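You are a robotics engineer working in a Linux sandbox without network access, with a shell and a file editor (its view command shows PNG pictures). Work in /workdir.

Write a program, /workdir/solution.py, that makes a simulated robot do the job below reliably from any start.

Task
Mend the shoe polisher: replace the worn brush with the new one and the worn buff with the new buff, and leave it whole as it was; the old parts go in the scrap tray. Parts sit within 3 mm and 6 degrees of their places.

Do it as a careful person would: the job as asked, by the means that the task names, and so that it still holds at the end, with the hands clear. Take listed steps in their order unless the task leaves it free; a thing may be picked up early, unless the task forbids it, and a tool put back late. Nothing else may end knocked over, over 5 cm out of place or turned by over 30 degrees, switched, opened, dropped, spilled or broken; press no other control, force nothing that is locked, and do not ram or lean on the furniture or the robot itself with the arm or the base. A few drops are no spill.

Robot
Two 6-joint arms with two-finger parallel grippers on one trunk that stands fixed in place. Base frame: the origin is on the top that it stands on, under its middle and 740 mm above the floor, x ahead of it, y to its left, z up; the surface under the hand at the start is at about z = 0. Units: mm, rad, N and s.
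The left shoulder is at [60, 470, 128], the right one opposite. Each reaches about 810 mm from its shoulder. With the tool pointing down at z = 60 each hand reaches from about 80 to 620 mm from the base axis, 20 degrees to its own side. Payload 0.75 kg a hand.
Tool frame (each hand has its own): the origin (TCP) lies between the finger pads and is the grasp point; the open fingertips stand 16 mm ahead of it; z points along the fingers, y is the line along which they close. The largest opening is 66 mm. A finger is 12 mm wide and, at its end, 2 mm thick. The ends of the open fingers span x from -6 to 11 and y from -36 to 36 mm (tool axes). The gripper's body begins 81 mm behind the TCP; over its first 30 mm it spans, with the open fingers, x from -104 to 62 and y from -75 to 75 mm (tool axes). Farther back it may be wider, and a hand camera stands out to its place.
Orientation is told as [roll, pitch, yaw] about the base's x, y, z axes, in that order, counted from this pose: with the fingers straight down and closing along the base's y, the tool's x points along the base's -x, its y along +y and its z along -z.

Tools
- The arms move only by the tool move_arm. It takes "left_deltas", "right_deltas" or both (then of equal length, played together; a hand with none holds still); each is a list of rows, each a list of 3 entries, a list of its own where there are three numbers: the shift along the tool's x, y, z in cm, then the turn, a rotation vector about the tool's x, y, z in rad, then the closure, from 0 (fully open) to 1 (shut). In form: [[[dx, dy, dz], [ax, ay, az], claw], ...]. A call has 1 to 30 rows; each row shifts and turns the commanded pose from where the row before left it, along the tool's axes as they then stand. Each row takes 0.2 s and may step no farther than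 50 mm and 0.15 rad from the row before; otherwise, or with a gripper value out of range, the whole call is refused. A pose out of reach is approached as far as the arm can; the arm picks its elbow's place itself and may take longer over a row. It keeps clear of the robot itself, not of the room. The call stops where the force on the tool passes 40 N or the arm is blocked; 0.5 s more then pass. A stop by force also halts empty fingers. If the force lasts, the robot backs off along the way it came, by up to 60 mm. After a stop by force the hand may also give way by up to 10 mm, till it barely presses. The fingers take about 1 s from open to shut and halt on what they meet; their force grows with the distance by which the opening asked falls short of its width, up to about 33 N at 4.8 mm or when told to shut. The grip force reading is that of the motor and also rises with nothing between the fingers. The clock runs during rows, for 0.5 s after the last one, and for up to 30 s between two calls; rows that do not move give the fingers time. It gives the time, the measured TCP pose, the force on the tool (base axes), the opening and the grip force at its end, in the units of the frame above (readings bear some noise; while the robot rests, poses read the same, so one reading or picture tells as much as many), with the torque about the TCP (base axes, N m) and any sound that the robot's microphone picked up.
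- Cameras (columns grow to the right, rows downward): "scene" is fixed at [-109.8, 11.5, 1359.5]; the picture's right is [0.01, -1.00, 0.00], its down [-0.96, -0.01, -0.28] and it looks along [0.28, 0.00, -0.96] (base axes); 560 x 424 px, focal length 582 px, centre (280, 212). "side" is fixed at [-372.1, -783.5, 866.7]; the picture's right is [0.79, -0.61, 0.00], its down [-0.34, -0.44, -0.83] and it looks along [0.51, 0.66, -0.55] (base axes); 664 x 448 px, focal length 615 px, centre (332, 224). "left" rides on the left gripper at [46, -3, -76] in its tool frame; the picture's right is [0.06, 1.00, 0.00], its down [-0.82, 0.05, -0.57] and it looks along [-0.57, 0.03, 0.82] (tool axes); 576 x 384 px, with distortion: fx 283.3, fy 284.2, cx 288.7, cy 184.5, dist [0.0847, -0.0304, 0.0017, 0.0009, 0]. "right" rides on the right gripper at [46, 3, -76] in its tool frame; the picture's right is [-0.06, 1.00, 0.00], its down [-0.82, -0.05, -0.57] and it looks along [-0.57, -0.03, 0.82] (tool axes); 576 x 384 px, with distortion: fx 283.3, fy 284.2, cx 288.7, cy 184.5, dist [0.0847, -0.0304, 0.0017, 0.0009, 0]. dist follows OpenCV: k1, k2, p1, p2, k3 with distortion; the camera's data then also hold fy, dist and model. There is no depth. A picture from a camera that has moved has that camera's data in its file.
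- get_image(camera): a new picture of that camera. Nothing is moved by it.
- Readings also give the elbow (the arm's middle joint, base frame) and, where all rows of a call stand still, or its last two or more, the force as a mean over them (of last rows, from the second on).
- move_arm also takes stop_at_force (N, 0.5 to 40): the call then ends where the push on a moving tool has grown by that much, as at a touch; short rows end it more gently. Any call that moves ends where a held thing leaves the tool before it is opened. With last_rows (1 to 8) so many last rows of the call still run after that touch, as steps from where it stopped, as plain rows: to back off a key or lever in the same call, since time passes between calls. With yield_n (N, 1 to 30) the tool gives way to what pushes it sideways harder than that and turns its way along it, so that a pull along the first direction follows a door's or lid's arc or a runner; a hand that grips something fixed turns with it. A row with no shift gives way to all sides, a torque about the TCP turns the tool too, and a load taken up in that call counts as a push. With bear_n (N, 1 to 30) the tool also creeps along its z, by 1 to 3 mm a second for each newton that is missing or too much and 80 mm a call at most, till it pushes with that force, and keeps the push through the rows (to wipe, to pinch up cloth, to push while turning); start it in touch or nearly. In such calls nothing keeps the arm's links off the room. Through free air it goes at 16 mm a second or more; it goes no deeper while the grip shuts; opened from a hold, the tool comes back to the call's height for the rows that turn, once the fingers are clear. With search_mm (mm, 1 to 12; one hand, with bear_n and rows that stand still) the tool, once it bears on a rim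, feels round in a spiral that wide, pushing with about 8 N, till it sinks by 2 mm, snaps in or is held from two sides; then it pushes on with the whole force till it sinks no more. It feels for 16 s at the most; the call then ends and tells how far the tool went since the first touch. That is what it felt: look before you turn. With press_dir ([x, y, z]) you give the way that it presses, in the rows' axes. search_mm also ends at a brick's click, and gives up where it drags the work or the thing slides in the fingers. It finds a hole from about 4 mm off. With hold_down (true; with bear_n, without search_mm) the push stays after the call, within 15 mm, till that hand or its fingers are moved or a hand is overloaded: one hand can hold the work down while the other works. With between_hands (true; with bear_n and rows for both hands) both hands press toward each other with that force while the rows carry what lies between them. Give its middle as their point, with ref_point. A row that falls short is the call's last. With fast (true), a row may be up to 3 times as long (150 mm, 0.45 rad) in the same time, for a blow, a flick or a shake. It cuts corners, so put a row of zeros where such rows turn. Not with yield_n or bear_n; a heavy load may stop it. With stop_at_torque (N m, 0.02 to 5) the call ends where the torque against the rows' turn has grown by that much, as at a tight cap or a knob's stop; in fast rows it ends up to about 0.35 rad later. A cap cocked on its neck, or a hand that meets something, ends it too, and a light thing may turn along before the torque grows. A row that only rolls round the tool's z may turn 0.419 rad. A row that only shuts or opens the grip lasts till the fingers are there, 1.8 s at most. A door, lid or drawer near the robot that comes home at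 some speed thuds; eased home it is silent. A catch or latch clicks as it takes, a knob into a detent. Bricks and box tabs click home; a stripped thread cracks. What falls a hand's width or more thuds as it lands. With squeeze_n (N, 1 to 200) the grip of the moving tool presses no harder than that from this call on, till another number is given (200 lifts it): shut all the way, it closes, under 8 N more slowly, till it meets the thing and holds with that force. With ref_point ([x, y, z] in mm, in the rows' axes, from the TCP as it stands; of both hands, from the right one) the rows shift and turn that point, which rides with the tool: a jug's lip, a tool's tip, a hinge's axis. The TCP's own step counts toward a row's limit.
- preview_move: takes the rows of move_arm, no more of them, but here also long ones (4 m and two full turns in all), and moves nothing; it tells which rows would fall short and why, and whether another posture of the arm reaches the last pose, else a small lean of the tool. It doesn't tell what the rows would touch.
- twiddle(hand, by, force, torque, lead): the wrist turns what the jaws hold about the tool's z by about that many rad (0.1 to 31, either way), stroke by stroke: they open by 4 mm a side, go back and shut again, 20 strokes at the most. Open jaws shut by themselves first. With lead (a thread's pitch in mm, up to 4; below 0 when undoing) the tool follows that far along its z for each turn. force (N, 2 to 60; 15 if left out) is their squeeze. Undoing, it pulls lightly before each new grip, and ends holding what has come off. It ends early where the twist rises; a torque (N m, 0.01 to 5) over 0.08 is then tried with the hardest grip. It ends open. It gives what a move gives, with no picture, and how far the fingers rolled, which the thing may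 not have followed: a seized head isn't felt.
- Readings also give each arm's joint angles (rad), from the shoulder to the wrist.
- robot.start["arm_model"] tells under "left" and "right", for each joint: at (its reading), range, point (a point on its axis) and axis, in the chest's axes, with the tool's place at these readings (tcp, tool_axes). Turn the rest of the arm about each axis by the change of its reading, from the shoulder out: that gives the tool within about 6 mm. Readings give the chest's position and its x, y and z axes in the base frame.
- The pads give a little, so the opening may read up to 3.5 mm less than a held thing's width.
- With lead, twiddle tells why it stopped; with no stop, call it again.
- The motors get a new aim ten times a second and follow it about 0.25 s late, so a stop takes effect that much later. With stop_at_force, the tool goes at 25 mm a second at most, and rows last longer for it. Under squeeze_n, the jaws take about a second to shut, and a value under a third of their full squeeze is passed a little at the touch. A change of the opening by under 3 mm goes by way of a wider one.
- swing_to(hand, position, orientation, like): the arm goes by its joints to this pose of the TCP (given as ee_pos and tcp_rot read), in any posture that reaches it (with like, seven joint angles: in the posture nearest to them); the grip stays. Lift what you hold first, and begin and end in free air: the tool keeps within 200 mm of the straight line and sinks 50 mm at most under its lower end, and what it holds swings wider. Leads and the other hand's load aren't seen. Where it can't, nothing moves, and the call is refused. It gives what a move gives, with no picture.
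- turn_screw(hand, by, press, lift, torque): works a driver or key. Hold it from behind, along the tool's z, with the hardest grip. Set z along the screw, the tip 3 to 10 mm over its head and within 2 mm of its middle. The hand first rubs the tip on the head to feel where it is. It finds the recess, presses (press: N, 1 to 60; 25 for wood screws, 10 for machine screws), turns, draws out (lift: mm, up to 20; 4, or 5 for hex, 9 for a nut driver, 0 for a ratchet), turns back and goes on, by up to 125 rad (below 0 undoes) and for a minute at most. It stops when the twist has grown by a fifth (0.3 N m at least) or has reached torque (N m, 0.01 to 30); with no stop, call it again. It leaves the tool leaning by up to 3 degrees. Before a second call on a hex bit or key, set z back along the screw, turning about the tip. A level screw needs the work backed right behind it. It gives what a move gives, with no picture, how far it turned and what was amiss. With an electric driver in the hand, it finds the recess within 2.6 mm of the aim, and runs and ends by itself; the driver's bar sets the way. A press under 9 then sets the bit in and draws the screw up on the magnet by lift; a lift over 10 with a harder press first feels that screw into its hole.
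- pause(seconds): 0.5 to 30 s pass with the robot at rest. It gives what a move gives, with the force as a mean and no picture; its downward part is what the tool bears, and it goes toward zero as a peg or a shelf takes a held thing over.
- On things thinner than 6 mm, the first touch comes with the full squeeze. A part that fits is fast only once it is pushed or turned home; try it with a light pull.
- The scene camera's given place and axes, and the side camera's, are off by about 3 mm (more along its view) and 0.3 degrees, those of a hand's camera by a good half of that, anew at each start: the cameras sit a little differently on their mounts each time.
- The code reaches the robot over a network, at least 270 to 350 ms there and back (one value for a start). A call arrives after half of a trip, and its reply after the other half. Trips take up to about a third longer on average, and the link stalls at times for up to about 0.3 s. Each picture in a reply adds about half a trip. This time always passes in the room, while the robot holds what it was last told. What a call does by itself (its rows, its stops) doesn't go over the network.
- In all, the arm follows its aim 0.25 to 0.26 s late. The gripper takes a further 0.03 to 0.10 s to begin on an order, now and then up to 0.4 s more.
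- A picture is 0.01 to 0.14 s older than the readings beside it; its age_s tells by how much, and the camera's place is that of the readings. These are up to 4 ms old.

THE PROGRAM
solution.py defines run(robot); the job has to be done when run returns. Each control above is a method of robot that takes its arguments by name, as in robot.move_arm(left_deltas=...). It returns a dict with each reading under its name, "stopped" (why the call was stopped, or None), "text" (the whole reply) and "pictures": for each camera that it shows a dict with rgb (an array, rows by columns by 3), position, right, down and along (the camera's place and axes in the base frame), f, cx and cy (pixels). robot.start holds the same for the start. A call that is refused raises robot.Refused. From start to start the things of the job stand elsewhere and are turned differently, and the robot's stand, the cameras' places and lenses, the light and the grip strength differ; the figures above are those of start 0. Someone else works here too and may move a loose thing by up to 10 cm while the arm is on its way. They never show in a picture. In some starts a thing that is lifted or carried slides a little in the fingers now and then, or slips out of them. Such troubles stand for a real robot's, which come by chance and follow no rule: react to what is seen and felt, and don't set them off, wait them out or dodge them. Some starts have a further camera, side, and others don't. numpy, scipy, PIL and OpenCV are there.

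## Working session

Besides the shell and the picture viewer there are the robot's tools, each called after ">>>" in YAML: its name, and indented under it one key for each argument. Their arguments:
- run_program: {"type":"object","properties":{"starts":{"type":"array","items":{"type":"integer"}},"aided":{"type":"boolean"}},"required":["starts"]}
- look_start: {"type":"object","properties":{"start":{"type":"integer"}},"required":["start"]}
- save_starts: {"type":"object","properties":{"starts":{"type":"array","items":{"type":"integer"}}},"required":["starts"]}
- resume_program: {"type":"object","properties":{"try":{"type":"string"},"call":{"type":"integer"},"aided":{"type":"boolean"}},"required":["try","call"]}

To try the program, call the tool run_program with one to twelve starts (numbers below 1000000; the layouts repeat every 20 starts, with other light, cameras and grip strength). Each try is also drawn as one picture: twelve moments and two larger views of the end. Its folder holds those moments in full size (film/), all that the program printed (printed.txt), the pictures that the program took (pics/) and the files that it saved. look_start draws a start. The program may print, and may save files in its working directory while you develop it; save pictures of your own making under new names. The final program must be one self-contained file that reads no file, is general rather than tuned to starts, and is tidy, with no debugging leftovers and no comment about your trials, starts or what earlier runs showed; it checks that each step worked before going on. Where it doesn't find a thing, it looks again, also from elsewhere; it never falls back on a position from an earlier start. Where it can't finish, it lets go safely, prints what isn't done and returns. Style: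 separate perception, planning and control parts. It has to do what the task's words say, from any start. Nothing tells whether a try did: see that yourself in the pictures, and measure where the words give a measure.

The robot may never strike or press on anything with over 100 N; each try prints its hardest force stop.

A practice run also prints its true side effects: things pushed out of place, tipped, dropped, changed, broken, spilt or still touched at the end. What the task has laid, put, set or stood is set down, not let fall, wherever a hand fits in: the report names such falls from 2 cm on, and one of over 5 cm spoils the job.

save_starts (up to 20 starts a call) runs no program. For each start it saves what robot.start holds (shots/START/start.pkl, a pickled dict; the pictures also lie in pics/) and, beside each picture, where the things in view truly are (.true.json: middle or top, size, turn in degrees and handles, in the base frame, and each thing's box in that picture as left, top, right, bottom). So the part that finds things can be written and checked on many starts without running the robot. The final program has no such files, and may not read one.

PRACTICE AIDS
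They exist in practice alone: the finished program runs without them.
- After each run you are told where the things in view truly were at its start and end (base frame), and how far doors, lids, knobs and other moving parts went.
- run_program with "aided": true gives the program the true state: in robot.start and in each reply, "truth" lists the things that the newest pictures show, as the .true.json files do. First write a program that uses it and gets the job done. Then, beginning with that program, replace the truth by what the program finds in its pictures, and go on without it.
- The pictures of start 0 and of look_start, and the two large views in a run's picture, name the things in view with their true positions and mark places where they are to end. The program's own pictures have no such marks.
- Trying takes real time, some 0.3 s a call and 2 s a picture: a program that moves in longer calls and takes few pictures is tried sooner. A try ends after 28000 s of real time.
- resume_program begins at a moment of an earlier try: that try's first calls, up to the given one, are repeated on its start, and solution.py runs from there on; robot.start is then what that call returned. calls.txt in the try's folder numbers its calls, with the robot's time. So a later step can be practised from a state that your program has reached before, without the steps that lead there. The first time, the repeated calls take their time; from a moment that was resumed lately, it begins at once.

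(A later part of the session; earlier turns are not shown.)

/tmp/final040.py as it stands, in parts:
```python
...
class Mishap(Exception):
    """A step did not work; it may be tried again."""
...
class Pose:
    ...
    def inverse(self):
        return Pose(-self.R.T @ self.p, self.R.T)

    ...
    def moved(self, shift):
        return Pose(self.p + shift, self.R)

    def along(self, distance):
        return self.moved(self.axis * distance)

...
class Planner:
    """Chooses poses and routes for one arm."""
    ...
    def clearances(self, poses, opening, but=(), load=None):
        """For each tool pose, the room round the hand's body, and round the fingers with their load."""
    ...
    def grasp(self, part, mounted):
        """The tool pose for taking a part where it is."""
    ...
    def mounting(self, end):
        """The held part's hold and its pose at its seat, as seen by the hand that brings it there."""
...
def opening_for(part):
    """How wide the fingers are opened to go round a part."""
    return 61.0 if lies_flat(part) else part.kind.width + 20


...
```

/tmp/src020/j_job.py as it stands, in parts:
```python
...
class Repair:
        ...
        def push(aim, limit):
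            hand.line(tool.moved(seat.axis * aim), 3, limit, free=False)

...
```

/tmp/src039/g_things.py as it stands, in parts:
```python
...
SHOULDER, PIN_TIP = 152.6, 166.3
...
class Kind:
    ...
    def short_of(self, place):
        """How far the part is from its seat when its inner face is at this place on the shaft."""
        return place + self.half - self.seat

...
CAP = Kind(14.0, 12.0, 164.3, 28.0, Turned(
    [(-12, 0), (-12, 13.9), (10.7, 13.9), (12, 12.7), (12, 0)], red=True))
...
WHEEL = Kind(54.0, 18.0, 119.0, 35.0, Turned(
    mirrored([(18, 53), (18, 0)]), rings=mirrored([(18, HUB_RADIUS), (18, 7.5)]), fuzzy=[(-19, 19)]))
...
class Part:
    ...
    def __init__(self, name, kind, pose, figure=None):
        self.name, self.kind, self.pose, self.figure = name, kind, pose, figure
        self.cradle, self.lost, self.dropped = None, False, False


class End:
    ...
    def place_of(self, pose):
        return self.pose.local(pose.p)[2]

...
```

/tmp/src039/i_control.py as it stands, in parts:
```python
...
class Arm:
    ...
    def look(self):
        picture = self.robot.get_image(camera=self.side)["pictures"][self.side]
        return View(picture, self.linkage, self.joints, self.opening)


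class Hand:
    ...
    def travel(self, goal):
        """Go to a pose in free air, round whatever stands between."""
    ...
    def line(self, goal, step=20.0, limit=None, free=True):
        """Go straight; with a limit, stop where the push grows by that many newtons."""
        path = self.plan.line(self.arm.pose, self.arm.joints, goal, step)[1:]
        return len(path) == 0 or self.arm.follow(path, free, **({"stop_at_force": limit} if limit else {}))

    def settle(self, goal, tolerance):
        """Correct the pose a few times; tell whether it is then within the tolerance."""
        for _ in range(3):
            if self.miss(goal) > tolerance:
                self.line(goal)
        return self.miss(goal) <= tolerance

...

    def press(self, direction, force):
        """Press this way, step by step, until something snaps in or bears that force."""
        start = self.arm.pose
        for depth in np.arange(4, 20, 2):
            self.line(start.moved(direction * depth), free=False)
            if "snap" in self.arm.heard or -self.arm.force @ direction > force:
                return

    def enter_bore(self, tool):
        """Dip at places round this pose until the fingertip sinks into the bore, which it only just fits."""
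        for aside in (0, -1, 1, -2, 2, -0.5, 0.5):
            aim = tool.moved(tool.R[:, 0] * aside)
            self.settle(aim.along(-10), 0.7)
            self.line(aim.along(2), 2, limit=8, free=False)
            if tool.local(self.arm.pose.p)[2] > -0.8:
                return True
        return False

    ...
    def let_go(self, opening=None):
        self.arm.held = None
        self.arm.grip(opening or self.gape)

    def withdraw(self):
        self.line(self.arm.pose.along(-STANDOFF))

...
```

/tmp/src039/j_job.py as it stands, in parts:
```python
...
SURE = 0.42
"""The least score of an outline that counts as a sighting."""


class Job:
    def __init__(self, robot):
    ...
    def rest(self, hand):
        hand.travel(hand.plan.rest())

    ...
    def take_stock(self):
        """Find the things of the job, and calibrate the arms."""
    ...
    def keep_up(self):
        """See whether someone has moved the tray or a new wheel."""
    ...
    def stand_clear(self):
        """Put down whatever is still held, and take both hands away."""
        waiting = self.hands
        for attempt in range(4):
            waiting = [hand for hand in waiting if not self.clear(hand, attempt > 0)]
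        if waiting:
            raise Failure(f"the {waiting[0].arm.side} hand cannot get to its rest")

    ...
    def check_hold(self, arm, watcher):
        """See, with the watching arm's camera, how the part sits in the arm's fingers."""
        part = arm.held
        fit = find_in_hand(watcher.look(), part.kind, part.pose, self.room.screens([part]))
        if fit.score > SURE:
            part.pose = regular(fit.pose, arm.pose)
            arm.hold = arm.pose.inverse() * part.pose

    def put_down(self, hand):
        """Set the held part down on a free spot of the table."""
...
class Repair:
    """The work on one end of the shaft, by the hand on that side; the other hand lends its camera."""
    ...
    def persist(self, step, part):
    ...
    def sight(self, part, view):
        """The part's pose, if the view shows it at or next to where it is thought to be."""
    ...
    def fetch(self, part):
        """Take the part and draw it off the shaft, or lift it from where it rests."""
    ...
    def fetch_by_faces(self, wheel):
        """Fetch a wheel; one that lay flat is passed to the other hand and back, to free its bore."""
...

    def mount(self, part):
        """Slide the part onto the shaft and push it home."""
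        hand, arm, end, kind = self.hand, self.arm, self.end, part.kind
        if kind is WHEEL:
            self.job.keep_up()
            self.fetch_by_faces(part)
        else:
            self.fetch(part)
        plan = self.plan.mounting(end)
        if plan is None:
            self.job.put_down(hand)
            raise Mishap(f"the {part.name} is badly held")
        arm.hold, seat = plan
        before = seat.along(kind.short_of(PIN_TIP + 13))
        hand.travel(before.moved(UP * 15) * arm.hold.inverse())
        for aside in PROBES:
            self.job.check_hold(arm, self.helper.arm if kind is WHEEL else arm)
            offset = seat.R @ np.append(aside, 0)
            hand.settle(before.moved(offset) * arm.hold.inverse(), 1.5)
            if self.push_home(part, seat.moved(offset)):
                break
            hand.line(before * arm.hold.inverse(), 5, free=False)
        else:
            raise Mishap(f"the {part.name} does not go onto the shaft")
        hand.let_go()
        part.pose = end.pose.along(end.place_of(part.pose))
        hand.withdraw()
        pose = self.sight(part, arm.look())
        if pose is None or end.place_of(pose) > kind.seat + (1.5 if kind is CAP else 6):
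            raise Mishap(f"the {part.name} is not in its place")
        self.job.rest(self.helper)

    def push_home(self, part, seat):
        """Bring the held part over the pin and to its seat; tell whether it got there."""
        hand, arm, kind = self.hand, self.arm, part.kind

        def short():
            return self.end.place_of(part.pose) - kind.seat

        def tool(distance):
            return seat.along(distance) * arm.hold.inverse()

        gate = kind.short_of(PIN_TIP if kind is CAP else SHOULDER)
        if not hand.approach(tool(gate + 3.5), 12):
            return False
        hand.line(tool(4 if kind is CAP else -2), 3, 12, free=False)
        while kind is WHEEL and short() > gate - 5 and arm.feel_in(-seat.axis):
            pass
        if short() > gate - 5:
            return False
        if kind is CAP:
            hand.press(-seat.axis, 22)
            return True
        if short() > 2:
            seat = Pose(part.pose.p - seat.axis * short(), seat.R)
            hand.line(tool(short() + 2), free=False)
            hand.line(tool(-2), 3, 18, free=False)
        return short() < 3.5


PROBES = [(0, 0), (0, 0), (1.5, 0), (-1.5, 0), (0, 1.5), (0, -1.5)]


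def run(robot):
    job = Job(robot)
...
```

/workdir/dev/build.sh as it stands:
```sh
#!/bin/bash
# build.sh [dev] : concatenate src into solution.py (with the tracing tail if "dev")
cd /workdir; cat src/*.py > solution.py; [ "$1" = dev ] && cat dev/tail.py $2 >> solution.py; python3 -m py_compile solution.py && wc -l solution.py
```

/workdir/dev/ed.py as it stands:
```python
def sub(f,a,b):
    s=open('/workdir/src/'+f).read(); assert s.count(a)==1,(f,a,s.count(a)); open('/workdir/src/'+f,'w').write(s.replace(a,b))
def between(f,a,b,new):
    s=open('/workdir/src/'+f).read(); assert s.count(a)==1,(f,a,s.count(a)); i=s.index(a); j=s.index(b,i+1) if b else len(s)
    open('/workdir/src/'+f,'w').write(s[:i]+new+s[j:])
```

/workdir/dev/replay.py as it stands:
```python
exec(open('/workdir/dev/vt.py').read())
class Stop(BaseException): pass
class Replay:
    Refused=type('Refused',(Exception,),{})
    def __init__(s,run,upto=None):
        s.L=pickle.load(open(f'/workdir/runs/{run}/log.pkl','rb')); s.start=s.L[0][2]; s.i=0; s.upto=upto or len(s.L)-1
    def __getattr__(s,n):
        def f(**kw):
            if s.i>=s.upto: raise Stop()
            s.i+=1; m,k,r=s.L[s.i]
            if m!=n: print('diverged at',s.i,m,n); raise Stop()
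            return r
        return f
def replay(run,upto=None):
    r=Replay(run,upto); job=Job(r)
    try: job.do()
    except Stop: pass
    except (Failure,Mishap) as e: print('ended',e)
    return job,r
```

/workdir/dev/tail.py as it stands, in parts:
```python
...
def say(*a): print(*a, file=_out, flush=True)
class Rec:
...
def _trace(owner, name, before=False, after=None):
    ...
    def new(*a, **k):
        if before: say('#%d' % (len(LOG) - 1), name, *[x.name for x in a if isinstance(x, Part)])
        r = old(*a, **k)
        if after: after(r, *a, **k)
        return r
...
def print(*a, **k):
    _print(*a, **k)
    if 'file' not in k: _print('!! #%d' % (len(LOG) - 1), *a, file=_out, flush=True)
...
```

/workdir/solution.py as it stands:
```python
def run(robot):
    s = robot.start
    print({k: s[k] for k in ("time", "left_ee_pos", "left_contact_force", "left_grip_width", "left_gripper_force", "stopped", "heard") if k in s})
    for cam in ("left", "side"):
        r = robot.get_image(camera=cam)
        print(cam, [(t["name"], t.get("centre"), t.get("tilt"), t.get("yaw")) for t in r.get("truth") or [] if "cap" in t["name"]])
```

>>> resume_program:
  try: "040_start444211"
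  call: 172
  aided: true

```text
start 444211: the program ran to its end; ended at 379 s after 2 calls; force stops 0; side effects: polisher cap left is still touched; picture: runs/042_start444211/film.png
truly, at the start (base frame, mm): new brush middle [191.0, 312.0, 63.0], turned -34.0 degrees; shaft spacer middle [185.0, 170.0, 95.0], turned 90.0 degrees; new buff middle [215.0, -196.0, 63.0], turned -1.0 degrees; shaft spacer middle [185.0, -120.0, 95.0], turned -90.0 degrees; end cap middle [185.0, 190.0, 95.0], turned 90.0 degrees; end cap middle [185.0, -140.0, 95.0], turned 90.0 degrees; worn brush middle [185.0, 144.0, 95.0], turned 90.0 degrees; worn buff middle [185.0, -94.0, 95.0], turned -90.0 degrees; scrap tray top [329.0, 73.0, 4.0], turned 82.0 degrees; wheel cradle middle [191.0, 312.0, 13.0], turned -124.0 degrees; shoe nozzle middle [251.0, 535.0, 43.0], turned -90.0 degrees; short air tube middle [360.0, 535.0, 45.0], turned -90.0 degrees; leaflet middle [541.0, 103.0, 133.0], turned -90.0 degrees; scrap tray middle [329.0, 73.0, 15.0], turned 82.0 degrees; long air tube middle [360.0, 615.0, 70.0], turned -90.0 degrees; wheel cradle middle [215.0, -196.0, 13.0], turned -91.0 degrees
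truly, at the end (base frame, mm): new brush middle [185.0, 144.0, 95.0], turned 0.0 degrees; shaft spacer middle [185.0, 169.0, 95.0], turned -180.0 degrees; new buff middle [215.0, -196.0, 63.0], turned -1.0 degrees; shaft spacer middle [185.0, -120.0, 95.0], turned -90.0 degrees; end cap middle [184.0, 197.0, 92.0], turned 60.0 degrees; end cap middle [185.0, -140.0, 95.0], turned 90.0 degrees; worn brush middle [337.0, 136.0, 22.0], turned 83.0 degrees; worn buff middle [185.0, -94.0, 95.0], turned -90.0 degrees; scrap tray top [329.0, 73.0, 4.0], turned 82.0 degrees; wheel cradle middle [191.0, 312.0, 13.0], turned -124.0 degrees; scrap tray middle [329.0, 73.0, 15.0], turned 82.0 degrees; shoe nozzle middle [251.0, 535.0, 43.0], turned -90.0 degrees; timer knob middle [145.0, 535.0, 9.0], turned -90.0 degrees; leaflet middle [541.0, 103.0, 133.0], turned -90.0 degrees; short air tube middle [360.0, 535.0, 45.0], turned -90.0 degrees; wheel cradle middle [215.0, -196.0, 13.0], turned -91.0 degrees
{'time': 378.4, 'left_ee_pos': [193.7, 198.7, 100.0], 'left_contact_force': [-2.9, 6.3, 0.1], 'left_grip_width': 27.0, 'left_gripper_force': 27.2, 'stopped': None}
left [('end cap', [184.0, 197.0, 91.0], 110, 61.0), ('end cap', [185.0, -140.0, 95.0], 90, 90.0)]
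side [('end cap', [184.0, 197.0, 92.0], 110, 61.0), ('end cap', [185.0, -140.0, 95.0], 90, 90.0)]
```

>>> resume_program:
  try: "040_start444211"
  call: 178
  aided: true

```text
start 444211: the program ran to its end; ended at 386 s after 2 calls; force stops 0; side effects: polisher cap left is still touched; picture: runs/043_start444211/film.png
truly, at the start (base frame, mm): new brush middle [191.0, 312.0, 63.0], turned -34.0 degrees; shaft spacer middle [185.0, 170.0, 95.0], turned 90.0 degrees; new buff middle [215.0, -196.0, 63.0], turned -1.0 degrees; shaft spacer middle [185.0, -120.0, 95.0], turned -90.0 degrees; end cap middle [185.0, 190.0, 95.0], turned 90.0 degrees; end cap middle [185.0, -140.0, 95.0], turned 90.0 degrees; worn brush middle [185.0, 144.0, 95.0], turned 90.0 degrees; worn buff middle [185.0, -94.0, 95.0], turned -90.0 degrees; scrap tray top [329.0, 73.0, 4.0], turned 82.0 degrees; wheel cradle middle [191.0, 312.0, 13.0], turned -124.0 degrees; shoe nozzle middle [251.0, 535.0, 43.0], turned -90.0 degrees; short air tube middle [360.0, 535.0, 45.0], turned -90.0 degrees; leaflet middle [541.0, 103.0, 133.0], turned -90.0 degrees; scrap tray middle [329.0, 73.0, 15.0], turned 82.0 degrees; long air tube middle [360.0, 615.0, 70.0], turned -90.0 degrees; wheel cradle middle [215.0, -196.0, 13.0], turned -91.0 degrees
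truly, at the end (base frame, mm): new brush middle [185.0, 144.0, 95.0], turned 0.0 degrees; shaft spacer middle [185.0, 169.0, 95.0], turned -180.0 degrees; new buff middle [215.0, -196.0, 63.0], turned -1.0 degrees; shaft spacer middle [185.0, -120.0, 95.0], turned -90.0 degrees; end cap middle [184.0, 195.0, 91.0], turned 67.0 degrees; end cap middle [185.0, -140.0, 95.0], turned 90.0 degrees; worn brush middle [337.0, 136.0, 22.0], turned 83.0 degrees; worn buff middle [185.0, -94.0, 95.0], turned -90.0 degrees; scrap tray top [329.0, 73.0, 4.0], turned 82.0 degrees; wheel cradle middle [191.0, 312.0, 13.0], turned -124.0 degrees; scrap tray middle [329.0, 73.0, 15.0], turned 82.0 degrees; shoe nozzle middle [251.0, 535.0, 43.0], turned -90.0 degrees; timer knob middle [145.0, 535.0, 9.0], turned -90.0 degrees; leaflet middle [541.0, 103.0, 133.0], turned -90.0 degrees; short air tube middle [360.0, 535.0, 45.0], turned -90.0 degrees; wheel cradle middle [215.0, -196.0, 13.0], turned -91.0 degrees
{'time': 384.6, 'left_ee_pos': [192.9, 191.7, 96.8], 'left_contact_force': [-5.7, 22.8, 9.5], 'left_grip_width': 25.7, 'left_gripper_force': 27.2, 'stopped': None}
left [('end cap', [184.0, 196.0, 91.0], 112, 68.0), ('end cap', [185.0, -140.0, 95.0], 90, 90.0)]
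side [('end cap', [184.0, 195.0, 91.0], 112, 68.0), ('end cap', [185.0, -140.0, 95.0], 90, 90.0)]
```

>>> resume_program:
  try: "040_start444211"
  call: 162
  aided: true

```text
start 444211: the program ran to its end; ended at 366 s after 2 calls; force stops 0; side effects: polisher cap left is still touched; picture: runs/044_start444211/film.png
truly, at the start (base frame, mm): new brush middle [191.0, 312.0, 63.0], turned -34.0 degrees; shaft spacer middle [185.0, 170.0, 95.0], turned 90.0 degrees; new buff middle [215.0, -196.0, 63.0], turned -1.0 degrees; shaft spacer middle [185.0, -120.0, 95.0], turned -90.0 degrees; end cap middle [185.0, 190.0, 95.0], turned 90.0 degrees; end cap middle [185.0, -140.0, 95.0], turned 90.0 degrees; worn brush middle [185.0, 144.0, 95.0], turned 90.0 degrees; worn buff middle [185.0, -94.0, 95.0], turned -90.0 degrees; scrap tray top [329.0, 73.0, 4.0], turned 82.0 degrees; wheel cradle middle [191.0, 312.0, 13.0], turned -124.0 degrees; shoe nozzle middle [251.0, 535.0, 43.0], turned -90.0 degrees; short air tube middle [360.0, 535.0, 45.0], turned -90.0 degrees; leaflet middle [541.0, 103.0, 133.0], turned -90.0 degrees; scrap tray middle [329.0, 73.0, 15.0], turned 82.0 degrees; long air tube middle [360.0, 615.0, 70.0], turned -90.0 degrees; wheel cradle middle [215.0, -196.0, 13.0], turned -91.0 degrees
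truly, at the end (base frame, mm): new brush middle [185.0, 144.0, 95.0], turned 0.0 degrees; shaft spacer middle [185.0, 169.0, 95.0], turned -180.0 degrees; new buff middle [215.0, -196.0, 63.0], turned -1.0 degrees; shaft spacer middle [185.0, -120.0, 95.0], turned -90.0 degrees; end cap middle [185.0, 209.0, 94.0], turned 3.0 degrees; end cap middle [185.0, -140.0, 95.0], turned 90.0 degrees; worn brush middle [337.0, 136.0, 22.0], turned 83.0 degrees; worn buff middle [185.0, -94.0, 95.0], turned -90.0 degrees; scrap tray top [329.0, 73.0, 4.0], turned 82.0 degrees; wheel cradle middle [191.0, 312.0, 13.0], turned -124.0 degrees; scrap tray middle [329.0, 73.0, 15.0], turned 82.0 degrees; shoe nozzle middle [251.0, 535.0, 43.0], turned -90.0 degrees; timer knob middle [145.0, 535.0, 9.0], turned -90.0 degrees; leaflet middle [541.0, 103.0, 133.0], turned -90.0 degrees; short air tube middle [360.0, 535.0, 45.0], turned -90.0 degrees; wheel cradle middle [215.0, -196.0, 13.0], turned -91.0 degrees
{'time': 365.3, 'left_ee_pos': [195.3, 215.3, 98.4], 'left_contact_force': [3.2, 0.4, -1.5], 'left_grip_width': 27.0, 'left_gripper_force': 27.2, 'stopped': None}
left [('end cap', [185.0, 209.0, 94.0], 91, 3.0), ('end cap', [185.0, -140.0, 95.0], 90, 90.0)]
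side [('end cap', [185.0, 209.0, 94.0], 91, 3.0), ('end cap', [185.0, -140.0, 95.0], 90, 90.0)]
```

```bash
cd /workdir && python3 - <<'EOF'
import glob,re
for r in ['016_start13','021_start7','027_start9','017_start31','016_start4','015_start11']:
    t=open(f'/workdir/runs/{r}/trace.txt').read()
    for m in re.finditer(r'mount \w+ cap\n(.*?)(?=\n#\d+ (?:mount|park|make_way|scrap)|\nreal|\Z)',t,re.S):
        b=m.group(1)
        if 'pushed False' in b or 'not in its' in b:
            print('=====',r); b=b[b.index('    hand'):]
            print('\n'.join(l[:170].replace('(left hand)','').replace('(right hand)','') for l in b.split('\n')[:34]))
EOF
```

```text
===== 016_start13
    hand #267 fit 0.75 L173 P[ 227.4 -266.4   97.1] a[  -1. -100.   -1.] d[0.2 0.2 0.1] 0.1deg
      #269 r lim 12 F [-2.5, -0.9, 0.0] w 27.2 
      #270 r lim 12 F [3.8, -1.0, -1.8] w 27.2 
      #271 r lim 12 F [-3.0, 1.2, 0.0] w 27.0 ['stopped in row 5 : FORCE']
    pushed False [-0.9  1.4 10.7] sag [  1.7   0.7  -0.  -12.2  -1.3  -5. ]
    hand #273 fit 0.71 L167 P[ 232.8 -262.1   92.7] a[  -0. -100.    1.] d[-1.5  0.2  0. ] 0.0deg
      #277 r lim 12 F [-2.7, -1.3, 0.0] w 27.0 
      #278 r lim 12 F [2.3, -0.9, -1.7] w 27.0 
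      #281 r lim 12 F [1.0, -0.5, -0.1] w 27.0 ['stopped in row 5 : FORCE']
    pushed False [-3.7 -3.5 12.5] sag [-0.3 -3.5  0.4 -5.7 -5.2 -3.8]
    hand #283 fit 0.71 L166 P[ 230.7 -270.4   93.5] a[  -2. -100.    1.] d[1.1 0.9 0.9] 0.3deg
      #287 r lim 12 F [-3.0, -1.6, 0.2] w 27.0 
      #288 r lim 12 F [-2.6, -0.9, 0.9] w 27.0 
      #292 r lim 12 F [1.0, 0.3, -2.2] w 27.0 ['stopped in row 5 : FORCE']
    pushed False [-4.  -1.8 13.4] sag [-1.8  0.3  3.5 -0.3 -6.6  4.9]
    hand #294 fit 0.72 L167 P[ 230.2 -265.5   91.2] a[  -0. -100.    1.] d[-1.4 -0.6 -0.4] 0.2deg
      #297 r lim 12 F [-3.2, -2.8, 0.3] w 27.0 
      #298 r lim 12 F [-3.0, -2.0, 0.8] w 27.0 
      #299 r lim 12 F [-4.1, -6.0, 1.1] w 27.0 
    pushed True [-1.1  1.8  1.6] sag [ -1.1   0.7   6.3   9.2 -12.1  15.1]
    shaft #305 fit 0.83 L217 P[ 230.3 -240.6   96.1] a[  -1. -100.    0.] d[1.  1.2 1. ] 0.5deg
===== 021_start7
    hand #200 fit 0.75 L178 P[278.5 208.5 114.9] a[  0. 100.   1.] d[ 0.8 -0.  -0.1] 0.0deg
      #204 l lim 12 F [-3.6, 2.5, 0.0] w 27.8 
      #205 l lim 12 F [-1.4, 1.0, 1.1] w 27.8 
      #209 l lim 12 F [1.6, -0.6, -1.6] w 27.3 ['stopped in row 5 : FORCE']
    pushed False [-4.5 -2.  13.2] sag [  2.2  -1.8  -5.3 -50.9 -18.3 -26. ]
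    hand #211 fit 0.77 L173 P[275.7 214.8  88.3] a[  0. 100.   4.] d[0.5 0.  1.5] 0.0deg
      #215 l lim 12 F [-0.8, 1.7, -0.7] w 27.3 
      #216 l lim 12 F [-2.9, 0.3, 1.3] w 27.0 
      #220 l lim 12 F [0.4, -0.8, -1.2] w 27.0 ['stopped in row 5 : FORCE']
    pushed False [-4.1 -1.8 14.8] sag [  3.2  -0.6  -1.7 -52.7 -18.4 -21.9]
    hand #222 fit 0.75 L173 P[276.3 214.4  89.3] a[ -1. 100.   3.] d[ 0.1 -0.3 -0.4] 0.1deg
      #226 l lim 12 F [-0.8, 0.8, -2.1] w 27.0 
      #227 l lim 12 F [-3.5, 1.3, 1.1] w 27.0 
      #231 l lim 12 F [0.6, 0.1, -2.1] w 27.0 ['stopped in row 5 : FORCE']
    pushed False [-5.1 -1.6 14.2] sag [  3.5  -1.1   0.7 -53.9 -18.3 -19. ]
    hand #233 fit 0.79 L170 P[277.4 213.9  91.8] a[ -0. 100.   2.] d[-0.1  0.   0.4] 0.0deg
      #237 l lim 12 F [-3.2, 1.3, 0.4] w 27.0 
      #238 l lim 12 F [-3.0, 1.0, 0.4] w 27.0 
      #240 l lim 12 F [-1.6, 0.1, -1.4] w 27.0 ['stopped in row 5 : FORCE']
    pushed False [-3.8  0.1 14.6] sag [  4.1  -2.1   0.7 -54.  -15.1 -21.4]
    hand #242 fit 0.73 L170 P[278.7 213.   95.1] a[  1. 100.   1.] d[ 0.5 -0.1 -0.1] 0.1deg
      #246 l lim 12 F [-3.3, 2.2, 2.0] w 27.0 
      #247 l lim 12 F [-2.5, 3.1, 0.8] w 27.0 
      #250 l lim 12 F [-3.8, 2.9, 2.9] w 27.0 
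      #252 l lim None F [-6.1, 8.6, 6.6] w 27.0 ['heard: snap']
    pushed True [-0.1 -1.3  0.4] sag [  5.9  -1.9   2.4 -55.9 -19.7  -9.3]
    shaft #255 fit 0.87 L213 P[281.8 185.5  95.5] a[  0. 100.   0.] d[ 1.  -0.3 -0.3] 0.3deg
!! #257 DONE
===== 027_start9
    hand #253 fit 0.71 L169 P[287.   66.3 108.9] a[  0. 100.  -0.] d[-0.8  0.5  1.6] 0.2deg
      #256 l lim 12 F [-2.9, 4.3, -0.2] w 27.4 
      #257 l lim 12 F [-0.2, 1.5, 0.6] w 27.4 
      #259 l lim 12 F [0.6, -0.4, 0.3] w 27.4 ['stopped in row 5 : FORCE']
    pushed False [-0.2  0.7 10.8] sag [ 0.1  0.6 -1.8  5.3 -3.5 -0.8]
    hand #261 fit 0.65 L173 P[287.6  65.8  91.7] a[  0. 100.  -0.] d[-0.2 -0.2  1. ] 0.1deg
      #264 l lim 12 F [-2.5, 3.5, -0.1] w 27.4 
      #265 l lim 12 F [-1.9, 3.3, 1.8] w 27.4 
      #267 l lim 12 F [-1.6, 3.7, 1.1] w 27.4 
      #270 l lim None F [-6.5, 15.2, 5.9] w 27.4 ['heard: snap']
    pushed True [ 0.3  0.5 -0.2] sag [ 0.5 -0.6 -0.5  4.7 -1.5 -0.7]
    shaft #273 fit 0.83 L208 P[288.2  36.1  95.8] a[  0. 100.   0.] d[ 0.7  0.3 -1.1] 0.2deg
!! #274 DONE
===== 017_start31
    hand #314 fit 0.74 L159 P[ 179.  -165.9   95.5] a[   1. -100.   -0.] d[ 0.4 -0.3 -2.6] 0.1deg
      #317 r lim 12 F [-1.4, -3.3, 0.8] w 27.0 
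      #318 r lim 12 F [1.3, 0.1, 1.3] w 27.0 
      #322 r lim 12 F [0.7, 2.0, -1.7] w 27.0 ['stopped in row 5 : FORCE']
    pushed False [-0.4 -0.5 11.4] sag [-1.4  0.7 -1.2 -5.7  1.2 -2.3]
    hand #324 fit 0.74 L164 P[ 180.4 -165.9   95.4] a[   0. -100.   -0.] d[-0.1  0.5  0.5] 0.1deg
      #326 r lim 12 F [-1.7, -2.2, 1.6] w 27.0 
      #327 r lim 12 F [-0.1, -1.2, -0.9] w 27.0 
      #328 r lim 12 F [-0.5, -3.2, 0.8] w 27.0 
      #331 r lim None F [-5.0, -16.2, 6.3] w 27.0 ['heard: snap']
    pushed True [ 0.7  0.2 -1.6] sag [-1.9 -0.4 -0.6 -2.7 -3.3  7. ]
    shaft #334 fit 0.87 L206 P[ 181.4 -139.    95.6] a[   0. -100.    0.] d[ 0.8  0.1 -0.8] 0.4deg
===== 016_start4
    hand #171 fit 0.76 L163 P[237.1 216.   94.4] a[  1. 100.  -1.] d[-0.4  1.5  0.6] 0.5deg
      #173 l lim 12 F [-2.5, 2.3, 0.8] w 27.0 
      #174 l lim 12 F [-0.4, 0.6, -3.6] w 27.0 
      #175 l lim 12 F [-0.6, -2.4, 0.0] w 27.0 ['stopped in row 5 : FORCE']
    pushed False [-1.3  0.4 10.2] sag [ -0.4  -2.    2.3 -36.2 -13.1  -3.5]
    hand #177 fit 0.78 L163 P[238.2 218.5  96.3] a[ -0. 100.  -0.] d[-0.1 -0.3 -0.1] 0.1deg
      #178 l lim 12 F [-2.2, 2.3, -0.4] w 27.0 
      #179 l lim 12 F [-1.1, 0.9, -2.1] w 27.0 
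      #180 l lim 12 F [-3.4, 3.2, 1.9] w 27.0 
      #183 l lim None F [-7.9, 18.9, 8.6] w 27.0 ['heard: snap']
    pushed True [-0.9 -0.1 -0.9] sag [ -0.1  -2.3   2.5 -36.7 -20.1  -4.5]
    shaft #186 fit 0.87 L210 P[239.6 189.6  96.3] a[ -0. 100.   0.] d[ 0.8  0.3 -1.9] 0.2deg
===== 015_start11
    hand #295 fit 0.74 L166 P[ 181.3 -165.4   92.4] a[  1. -99.  13.] d[-1.9 -0.4  1. ] 6.6deg
      #300 r lim 12 F [-1.7, -3.7, -0.5] w 26.9 
      #301 r lim 30 F [-4.0, -11.9, 6.2] w 26.9 
      #302 r lim 30 F [-5.4, -23.5, 10.2] w 26.9 
      #303 r lim 30 F [1.1, 0.5, -0.5] w 26.2 ['heard: snap', 'stops so far: 1, the hardest at 40 N', 'stopped in row 4 : the force on the tool passed its lim
    pushed True [-2.9 -0.7 -3.1] play [5. 8. 5. 2. 1. 1.] bias [-11.  10.  -3.   9.  24. -23.]
      #304 r lim None F [1.2, -2.7, 1.9] w 26.2 ['heard: pop', 'stops so far: 1, the hardest at 40 N']
      #305 r lim None F [1.2, 0.0, 0.6] w 48.3 ['stops so far: 1, the hardest at 40 N']
      #306 r lim None F [1.2, 2.7, -2.1] w 48.3 ['stops so far: 1, the hardest at 40 N']
    shaft #307 fit 0.67 L221 P[ 181.1 -142.5   93.9] a[   1. -100.   -1.] d[-0.9 -0.8  3.4] 0.4deg
!! #307 Trying again: the buff cap is not in its place.
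```

```bash
cd /workdir && python3 - <<'EOF'
import glob,re,pickle,numpy as np,collections
L=pickle.load(open('runs/016_start13/log.pkl','rb'))
for i in range(298,306):
    n,k,r=L[i]; print(i,n,r.get('right_contact_force'),r.get('right_ee_pos'),r.get('heard'),r.get('stopped'))
before=[];at=[];steps=[]
for f in sorted(glob.glob('runs/0[1-3]*/log.pkl')):
    if int(f[5:8])<17: continue
    try: L=pickle.load(open(f,'rb'))
    except Exception as e: continue
    for i,(n,k,r) in enumerate(L):
        if 'snap' in str(r.get('heard')) and n=='move_arm':
            s='left' if 'left_deltas' in k else 'right'
            at.append(abs(r[s+'_contact_force'][1])); j=i
            while L[j][0]=='move_arm' and 'stop_at_force' not in L[j][1]: j-=1
            steps.append(i-j); before.append(abs(L[i-1][2][s+'_contact_force'][1]))
print(len(at),'force before snap',np.percentile(before,[0,50,90,100]),'at',np.percentile(at,[0,50,90,100]),collections.Counter(steps))
c=collections.Counter()
for f in sorted(glob.glob('runs/*/trace.txt')):
    t=open(f).read()
    for m in re.finditer(r'mount (?:\w+ (spacer)|(new) \w+)\n(.*?)(?=\n#\d+ (?:mount|park|make_way|scrap)|\nreal|\Z)',t,re.S):
        if 'pushed' in m.group(3) and int(f[5:8])>=17: c[(m.group(1) or m.group(2),m.group(3).count('pushed False'),'not in its' in m.group(3))]+=1
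print(sorted(c.items()))
EOF
```

```text
298 move_arm [-3.0, -2.0, 0.8] [239.5, -265.0, 93.8] None None
299 move_arm [-4.1, -6.0, 1.1] [238.5, -253.9, 93.1] None None
300 move_arm [-7.9, -15.0, 9.5] [238.6, -252.5, 92.8] None None
301 move_arm [-9.5, -18.7, 11.3] [238.3, -251.4, 93.0] None None
302 move_arm [-9.7, -22.2, 13.1] [238.1, -249.9, 93.0] None None
303 move_arm [-0.7, -0.4, 1.3] [238.7, -248.8, 93.3] None None
304 move_arm [-0.2, 0.5, -3.3] [239.0, -284.9, 116.3] None None
305 get_image None None None None
61 force before snap [ 0.7  4.1  6.3 14.9] at [ 3.4  8.9 15.4 16.2] Counter({3: 30, 2: 23, 1: 5, 6: 1, 5: 1, 4: 1})
[(('new', 0, False), 67), (('new', 1, False), 6), (('spacer', 0, False), 68), (('spacer', 1, False), 3)]
```

```bash
cd /workdir && cat > /tmp/e2.py <<'EOF'
exec(open('/workdir/dev/ed.py').read())
between('i_control.py', '    def press(self, direction, force):', '    def enter_bore', '''    def snap_in(self, direction, force):
        """Press this way, step by step and up to that force; tell whether something was heard to snap in."""
        arm, start = self.arm, self.arm.pose
        for depth in np.arange(4, 20, 2):
            if "snap" in arm.heard or -arm.force @ direction > force:
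                break
            self.line(start.moved(direction * depth), free=False)
        return "snap" in arm.heard

''')
sub('j_job.py', '''            hand.press(-seat.axis, 22)
            return True
''', '''            return hand.snap_in(-seat.axis, 22)
''')
sub('g_things.py', '''        self.cradle, self.lost, self.dropped = None, False, False
''', '''        self.cradle, self.lost, self.dropped, self.misses = None, False, False, 0
''')
between('j_job.py', '    def mount(self, part):', '    def push_home', '''    def mount(self, part):
        """Slide the part onto the shaft, and let it go only when it is home."""
        hand, arm, end, kind = self.hand, self.arm, self.end, part.kind
        if kind is WHEEL:
            self.job.keep_up()
            self.fetch_by_faces(part)
        else:
            self.fetch(part)
        plan = self.plan.mounting(end)
        if plan is None:
            self.job.put_down(hand)
            raise Mishap(f"the {part.name} is badly held")
        arm.hold, seat = plan
        if not self.thread_on(part, seat):
            if kind is not WHEEL:
                self.job.put_down(hand)
            raise Mishap(f"the {part.name} does not go onto the shaft")
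        hand.let_go()
        part.pose = end.pose.along(end.place_of(part.pose))
        hand.withdraw()
        pose = self.sight(part, arm.look())
        if pose is None or end.place_of(pose) > kind.seat + (1.5 if kind is CAP else 6):
            raise Mishap(f"the {part.name} is not in its place")
        self.job.rest(self.helper)

    def thread_on(self, part, seat):
        """Aim the held part at the shaft, a little aside after each miss; tell whether it got to its seat.

        A miss can tip a cap between the fingers unseen, so a cap has only one push for each grasp.
        """
        hand, arm, kind = self.hand, self.arm, part.kind
        before = seat.along(kind.short_of(PIN_TIP + 13))
        hand.travel(before.moved(UP * 15) * arm.hold.inverse())
        for _ in range(1 if kind is CAP else len(PROBES)):
            self.job.check_hold(arm, self.helper.arm if kind is WHEEL else arm)
            offset = seat.R @ np.append(PROBES[part.misses % len(PROBES)], 0)
            hand.settle(before.moved(offset) * arm.hold.inverse(), 1.5)
            if self.push_home(part, seat.moved(offset)):
                return True
            part.misses += 1
            hand.line(before * arm.hold.inverse(), 5, free=False)
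        return False

''')
sub('j_job.py', '''PROBES = [(0, 0), (0, 0), (1.5, 0), (-1.5, 0), (0, 1.5), (0, -1.5)]


def run''', '''def run''')
sub('j_job.py', '''"""The least score of an outline that counts as a sighting."""
''', '''"""The least score of an outline that counts as a sighting."""
PROBES = [(0, 0), (0, 0), (1.5, 0), (-1.5, 0), (0, 1.5), (0, -1.5)]
"""How far up and sideways of the shaft a part is aimed, push after push."""
''')
EOF
python3 /tmp/e2.py && cat > dev/s7.py <<'EOF'


# forced misses of the cap
def scenario(robot):
    global PROBES
    job = Job(robot); job.take_stock()
    for end, probes in zip(job.ends, ([(-3.2, 0), (3.2, 0), (-2.5, 0), (0, 0), (0, 0), (1.5, 0)], [(0, 3.2), (-4.5, 0), (2.5, 0), (0, 0), (0, 0), (1.5, 0)])):
        rep = Repair(job, end); job.stand_clear()
        rep.persist(rep.make_way, end.new)
        for k in range(3):
            rep.persist(rep.park, end.cap); end.cap.misses = 0; rep.plan.shunned = []
            PROBES = [probes[k]] + probes[3:]
            say('PROBE', probes[k])
            try: rep.persist(rep.mount, end.cap); print('OK', probes[k], 'misses', end.cap.misses)
            except Failure as m: print('FAILED', m); break
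    job.stand_clear()
def _capt(r, s, part, seat):
    for t in s.job.robot.get_image(camera=s.arm.side).get('truth') or []:
        if 'cap' in t['name'] and np.linalg.norm(np.array(t['centre']) - seat.p) < 60: say('   truth', (np.array(t['centre']) - seat.p).round(), 'tilt', t.get('tilt'))
_trace(Repair, 'push_home', after=_capt)
_run = scenario
EOF
bash dev/build.sh dev dev/s7.py; awk 'length>120' src/*.py
```

```text
2318 solution.py
```

>>> run_program:
  starts: [444211,7,13,18]
  aided: true

```text
start 444211: the program ran to its end; ended at 662 s after 362 calls; force stops 0; side effects: none; picture: runs/045_start444211/film.png
truly, at the start (base frame, mm): new brush middle [191.0, 312.0, 63.0], turned -34.0 degrees; shaft spacer middle [185.0, 170.0, 95.0], turned 90.0 degrees; new buff middle [215.0, -196.0, 63.0], turned -1.0 degrees; shaft spacer middle [185.0, -120.0, 95.0], turned -90.0 degrees; end cap middle [185.0, 190.0, 95.0], turned 90.0 degrees; end cap middle [185.0, -140.0, 95.0], turned 90.0 degrees; worn brush middle [185.0, 144.0, 95.0], turned 90.0 degrees; worn buff middle [185.0, -94.0, 95.0], turned -90.0 degrees; scrap tray top [329.0, 73.0, 4.0], turned 82.0 degrees; wheel cradle middle [191.0, 312.0, 13.0], turned -124.0 degrees; shoe nozzle middle [251.0, 535.0, 43.0], turned -90.0 degrees; short air tube middle [360.0, 535.0, 45.0], turned -90.0 degrees; leaflet middle [541.0, 103.0, 133.0], turned -90.0 degrees; scrap tray middle [329.0, 73.0, 15.0], turned 82.0 degrees; long air tube middle [360.0, 615.0, 70.0], turned -90.0 degrees; wheel cradle middle [215.0, -196.0, 13.0], turned -91.0 degrees
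truly, at the end (base frame, mm): new brush middle [191.0, 312.0, 63.0], turned -34.0 degrees; shaft spacer middle [185.0, 170.0, 95.0], turned 90.0 degrees; new buff middle [214.0, -228.0, 63.0], turned 1.0 degrees; shaft spacer middle [185.0, -120.0, 95.0], turned -90.0 degrees; end cap middle [99.0, 253.0, 12.0], turned -148.0 degrees; end cap middle [101.0, -230.0, 12.0], turned -16.0 degrees; worn brush middle [185.0, 144.0, 95.0], turned 90.0 degrees; worn buff middle [185.0, -94.0, 95.0], turned -90.0 degrees; scrap tray top [329.0, 73.0, 4.0], turned 82.0 degrees; shoe nozzle middle [251.0, 535.0, 43.0], turned -90.0 degrees; short air tube middle [360.0, 535.0, 45.0], turned -90.0 degrees; long air tube middle [360.0, 615.0, 70.0], turned -90.0 degrees; shoe nozzle middle [251.0, 615.0, 43.0], turned -90.0 degrees; wheel cradle middle [191.0, 312.0, 13.0], turned -124.0 degrees; timer knob middle [145.0, 535.0, 9.0], turned -90.0 degrees; scent cartridge middle [145.0, 615.0, 20.0], turned -90.0 degrees
Trying again: the brush cap is badly held.
Trying again: the brush cap is badly held.
Trying again: the brush cap is badly held.
Trying again: the brush cap is badly held.
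Trying again: the brush cap is badly held.
Trying again: the brush cap is badly held.
Trying again: the brush cap is badly held.
Trying again: the brush cap is badly held.
Trying again: the brush cap is badly held.
FAILED the brush cap could not be handled
Trying again: the buff cap is badly held.
Trying again: the buff cap is badly held.
Trying again: the buff cap is badly held.
Trying again: the buff cap is badly held.
Trying again: the buff cap is badly held.
Trying again: the buff cap is badly held.
Trying again: the buff cap is badly held.
Trying again: the buff cap is badly held.
Trying again: the buff cap is badly held.
FAILED the buff cap could not be handled

start 7: the program ran to its end; ended at 791 s after 371 calls; force stops 0; side effects: none; picture: runs/045_start7/film.png
truly, at the start (base frame, mm): new brush middle [316.0, 270.0, 63.0], turned -30.0 degrees; shaft spacer middle [285.0, 170.0, 95.0], turned 90.0 degrees; new buff middle [338.0, -319.0, 63.0], turned 21.0 degrees; shaft spacer middle [285.0, -120.0, 95.0], turned -90.0 degrees; end cap middle [285.0, 190.0, 95.0], turned 90.0 degrees; end cap middle [285.0, -140.0, 95.0], turned 90.0 degrees; worn brush middle [285.0, 144.0, 95.0], turned 90.0 degrees; worn buff middle [285.0, -94.0, 95.0], turned -90.0 degrees; scrap tray top [428.0, -59.0, 4.0], turned 83.0 degrees; scrap tray middle [428.0, -59.0, 15.0], turned 83.0 degrees; wheel cradle middle [316.0, 270.0, 13.0], turned -120.0 degrees; wheel cradle middle [338.0, -319.0, 13.0], turned -69.0 degrees; leaflet middle [634.0, 25.0, 133.0], turned -90.0 degrees
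truly, at the end (base frame, mm): new brush middle [315.0, 291.0, 63.0], turned -27.0 degrees; shaft spacer middle [285.0, 170.0, 95.0], turned 90.0 degrees; new buff middle [338.0, -319.0, 63.0], turned 21.0 degrees; shaft spacer middle [285.0, -120.0, 95.0], turned -90.0 degrees; end cap middle [45.0, 172.0, 12.0], turned 179.0 degrees; end cap middle [99.0, -256.0, 12.0], turned 105.0 degrees; worn brush middle [285.0, 144.0, 95.0], turned 90.0 degrees; worn buff middle [285.0, -94.0, 95.0], turned -90.0 degrees; scrap tray top [428.0, -59.0, 4.0], turned 83.0 degrees; shoe nozzle middle [351.0, 535.0, 43.0], turned -90.0 degrees; shoe nozzle middle [351.0, 615.0, 43.0], turned -90.0 degrees; timer knob middle [245.0, 535.0, 9.0], turned -90.0 degrees; wheel cradle middle [338.0, -319.0, 13.0], turned -69.0 degrees; short air tube middle [460.0, 535.0, 45.0], turned -90.0 degrees; wheel cradle middle [317.0, 287.0, 13.0], turned -120.0 degrees; long air tube middle [460.0, 615.0, 70.0], turned -90.0 degrees
Trying again: the brush cap is badly held.
Trying again: the brush cap is badly held.
Trying again: the brush cap is badly held.
Trying again: the brush cap is badly held.
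Trying again: the brush cap is badly held.
Trying again: the brush cap is badly held.
Trying again: the brush cap is badly held.
Trying again: the brush cap is badly held.
Trying again: the brush cap is badly held.
FAILED the brush cap could not be handled
Trying again: the buff cap is badly held.
Trying again: the buff cap is badly held.
Trying again: the buff cap is badly held.
Trying again: the buff cap does not go onto the shaft.
Trying again: the buff cap is badly held.
Trying again: the buff cap is badly held.
Trying again: the buff cap is badly held.
Trying again: the buff cap is badly held.
Trying again: the buff cap is badly held.
FAILED the buff cap could not be handled

start 13: the program ran to its end; ended at 732 s after 366 calls; force stops 0; side effects: none; picture: runs/045_start13/film.png
truly, at the start (base frame, mm): new brush middle [262.0, 226.0, 63.0], turned 19.0 degrees; shaft spacer middle [235.0, 70.0, 95.0], turned 90.0 degrees; new buff middle [322.0, -363.0, 63.0], turned 38.0 degrees; shaft spacer middle [235.0, -220.0, 95.0], turned -90.0 degrees; end cap middle [235.0, 90.0, 95.0], turned 90.0 degrees; end cap middle [235.0, -240.0, 95.0], turned 90.0 degrees; worn brush middle [235.0, 44.0, 95.0], turned 90.0 degrees; worn buff middle [235.0, -194.0, 95.0], turned -90.0 degrees; scrap tray top [405.0, -75.0, 4.0], turned -90.0 degrees; wheel cradle middle [262.0, 226.0, 13.0], turned -71.0 degrees; scrap tray middle [405.0, -75.0, 15.0], turned -90.0 degrees; wheel cradle middle [322.0, -363.0, 13.0], turned -52.0 degrees; leaflet middle [591.0, -128.0, 133.0], turned -91.0 degrees; shoe nozzle middle [301.0, 435.0, 43.0], turned -90.0 degrees
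truly, at the end (base frame, mm): new brush middle [262.0, 226.0, 63.0], turned 19.0 degrees; shaft spacer middle [235.0, 70.0, 95.0], turned 90.0 degrees; new buff middle [322.0, -363.0, 63.0], turned 38.0 degrees; shaft spacer middle [235.0, -220.0, 95.0], turned -90.0 degrees; end cap middle [73.0, 153.0, 12.0], turned 141.0 degrees; end cap middle [235.0, -240.0, 95.0], turned 180.0 degrees; worn brush middle [235.0, 44.0, 95.0], turned 90.0 degrees; worn buff middle [235.0, -194.0, 95.0], turned -90.0 degrees; scrap tray top [405.0, -75.0, 4.0], turned -90.0 degrees; shoe nozzle middle [301.0, 435.0, 43.0], turned -90.0 degrees; shoe nozzle middle [301.0, 515.0, 43.0], turned -90.0 degrees; long air tube middle [410.0, 515.0, 70.0], turned -90.0 degrees; short air tube middle [410.0, 435.0, 45.0], turned -90.0 degrees; wheel cradle middle [322.0, -363.0, 13.0], turned -52.0 degrees; scent cartridge middle [195.0, 515.0, 20.0], turned -90.0 degrees; timer knob middle [195.0, 435.0, 9.0], turned -90.0 degrees
Trying again: the brush cap is badly held.
Trying again: the brush cap is badly held.
Trying again: the brush cap is badly held.
Trying again: the brush cap is badly held.
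Trying again: the brush cap is badly held.
Trying again: the brush cap is badly held.
Trying again: the brush cap is badly held.
Trying again: the brush cap is badly held.
Trying again: the brush cap is badly held.
FAILED the brush cap could not be handled
OK (0, 3.2) misses 0
Trying again: the buff cap does not go onto the shaft.
OK (-4.5, 0) misses 1
Trying again: the buff cap is badly held.
OK (2.5, 0) misses 0

start 18: the program ran to its end; ended at 824 s after 398 calls; force stops 0; side effects: none; picture: runs/045_start18/film.png
truly, at the start (base frame, mm): new brush middle [258.0, 146.0, 63.0], turned 2.0 degrees; shaft spacer middle [235.0, 70.0, 95.0], turned 90.0 degrees; new buff middle [295.0, -421.0, 63.0], turned -4.0 degrees; shaft spacer middle [235.0, -220.0, 95.0], turned -90.0 degrees; end cap middle [235.0, 90.0, 95.0], turned 90.0 degrees; end cap middle [235.0, -240.0, 95.0], turned 90.0 degrees; worn brush middle [235.0, 44.0, 95.0], turned 90.0 degrees; worn buff middle [235.0, -194.0, 95.0], turned -90.0 degrees; scrap tray top [405.0, -75.0, 4.0], turned -90.0 degrees; long air tube middle [410.0, 515.0, 70.0], turned -90.0 degrees; short air tube middle [410.0, 435.0, 45.0], turned -90.0 degrees; shoe nozzle middle [301.0, 435.0, 43.0], turned -90.0 degrees; shoe nozzle middle [301.0, 515.0, 43.0], turned -90.0 degrees; scrap tray middle [405.0, -75.0, 15.0], turned -90.0 degrees; scent cartridge middle [195.0, 515.0, 20.0], turned -90.0 degrees; timer knob middle [195.0, 435.0, 9.0], turned -90.0 degrees
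truly, at the end (base frame, mm): new brush middle [258.0, 177.0, 63.0], turned 6.0 degrees; shaft spacer middle [235.0, 70.0, 95.0], turned 90.0 degrees; new buff middle [295.0, -421.0, 63.0], turned -4.0 degrees; shaft spacer middle [235.0, -220.0, 95.0], turned -90.0 degrees; end cap middle [253.0, 306.0, 12.0], turned 48.0 degrees; end cap middle [75.0, -252.0, 12.0], turned 67.0 degrees; worn brush middle [235.0, 44.0, 95.0], turned 90.0 degrees; worn buff middle [235.0, -194.0, 95.0], turned -90.0 degrees; scrap tray top [405.0, -75.0, 4.0], turned -90.0 degrees; shoe nozzle middle [301.0, 435.0, 43.0], turned -90.0 degrees; shoe nozzle middle [301.0, 515.0, 43.0], turned -90.0 degrees; long air tube middle [410.0, 515.0, 70.0], turned -90.0 degrees; short air tube middle [410.0, 435.0, 45.0], turned -90.0 degrees; wheel cradle middle [295.0, -421.0, 13.0], turned -94.0 degrees; scent cartridge middle [195.0, 515.0, 20.0], turned -90.0 degrees; timer knob middle [195.0, 435.0, 9.0], turned -90.0 degrees
Trying again: the brush cap is badly held.
Trying again: the brush cap is badly held.
Trying again: the brush cap is badly held.
Trying again: the brush cap is badly held.
Trying again: the brush cap is badly held.
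Trying again: the brush cap is badly held.
Trying again: the brush cap is badly held.
Trying again: the brush cap is badly held.
Trying again: the brush cap is badly held.
FAILED the brush cap could not be handled
Trying again: the buff cap is badly held.
Trying again: the buff cap does not go onto the shaft.
Trying again: the buff cap is badly held.
Trying again: the buff cap is badly held.
Trying again: the buff cap is badly held.
Trying again: the buff cap is badly held.
Trying again: the buff cap is badly held.
Trying again: the buff cap is badly held.
Trying again: the buff cap does not go onto the shaft.
FAILED the buff cap could not be handled
```

```bash
cd /workdir; cat dev/vt.py | head -20; bash dev/build.sh; cat > /tmp/why.py <<'EOF'
import sys
RUNS=sys.argv[1:]; sys.argv=sys.argv[:1]
exec(open('/workdir/dev/replay.py').read())
class Found(BaseException): pass
old=Planner.mounting
def mounting(s,end):
    r=old(s,end); part=s.arm.held
    seat=end.pose.along(part.kind.seat); before=seat.along(part.kind.short_of(PIN_TIP+13)); poses=[before*s.arm.hold.inverse(),seat*s.arm.hold.inverse()]
    print('  plan',r is not None,'| body/finger room',[v.min().round(1) for v in s.clearances(poses,opening_for(part),[part])[:2]],'| without the cradled wheel',[v.min().round(1) for v in s.clearances(poses,opening_for(part),[part,end.new])[:2]],end=' ')
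    end.new.lost=True; print('-> plan',old(s,end) is not None); raise Found()
Planner.mounting=mounting
for run in RUNS:
    print(run); r=Replay(run); job=Job(r)
    try:
        job.take_stock(); end=job.ends[0]; rep=Repair(job,end); job.stand_clear()
        rep.persist(rep.make_way,end.new); rep.persist(rep.park,end.cap); rep.persist(rep.mount,end.cap)
    except (Found,Stop): pass
EOF
timeout 550 python3 /tmp/why.py 045_start444211 045_start7 045_start13 045_start18
```

```text
import sys,pickle,glob,os,json,time
sys.path.insert(0,'/workdir/dev')
for f in sorted(glob.glob('/workdir/src/*.py')): exec(compile(open(f).read(),f,'exec'))
np.set_printoptions(precision=2,suppress=True,linewidth=200)
from PIL import Image,ImageDraw
def views(run,cams=('left','right'),car=None):
    L=pickle.load(open(f'/workdir/runs/{run}/log.pkl','rb')); out=[]; last=None; st=L[0][2]
    car=car or {**{n:Linkage(st,n) for n in('left','right')},**{n:Stand(st['pictures'][n]) for n in('scene','side') if n in st['pictures']}}
    for n,kw,r in L:
        if 'time' in r and 'left_ee_pos' in r: last=r
        if n=='get_image' and kw['camera'] in cams:
            c=kw['camera']; p=r['pictures'][c]
            v=View(p,car[c],np.array(last[c+'_joint angles'])[car[c].moving],last[c+'_grip_width']) if c in('left','right') else View(p,car[c])
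            v.reading=last; v.truth=r.get('truth'); v.cam=c; v.tag=r.get('tag',''); out.append(v)
    return out
def draw(view,items=(),crop=None,scale=1,text='',cover=False,gamma=1.0):
    a=255*(view.rgb/255)**gamma
    if cover: a[...,2]+=60*view.covered
    im=Image.fromarray(np.clip(a,0,255).astype('uint8'))
    if crop is None: crop=(0,0,im.width,im.height)
2222 solution.py
045_start444211
  plan False | body/finger room [np.float64(-17.4), np.float64(-9.0)] | without the cradled wheel [np.float64(22.6), np.float64(4.4)] -> plan True
045_start7
  plan False | body/finger room [np.float64(-16.7), np.float64(-13.4)] | without the cradled wheel [np.float64(55.8), np.float64(4.0)] -> plan True
045_start13
  plan False | body/finger room [np.float64(-17.0), np.float64(4.2)] | without the cradled wheel [np.float64(55.5), np.float64(4.2)] -> plan True
045_start18
  plan False | body/finger room [np.float64(-9.9), np.float64(-17.8)] | without the cradled wheel [np.float64(56.6), np.float64(4.3)] -> plan True
```

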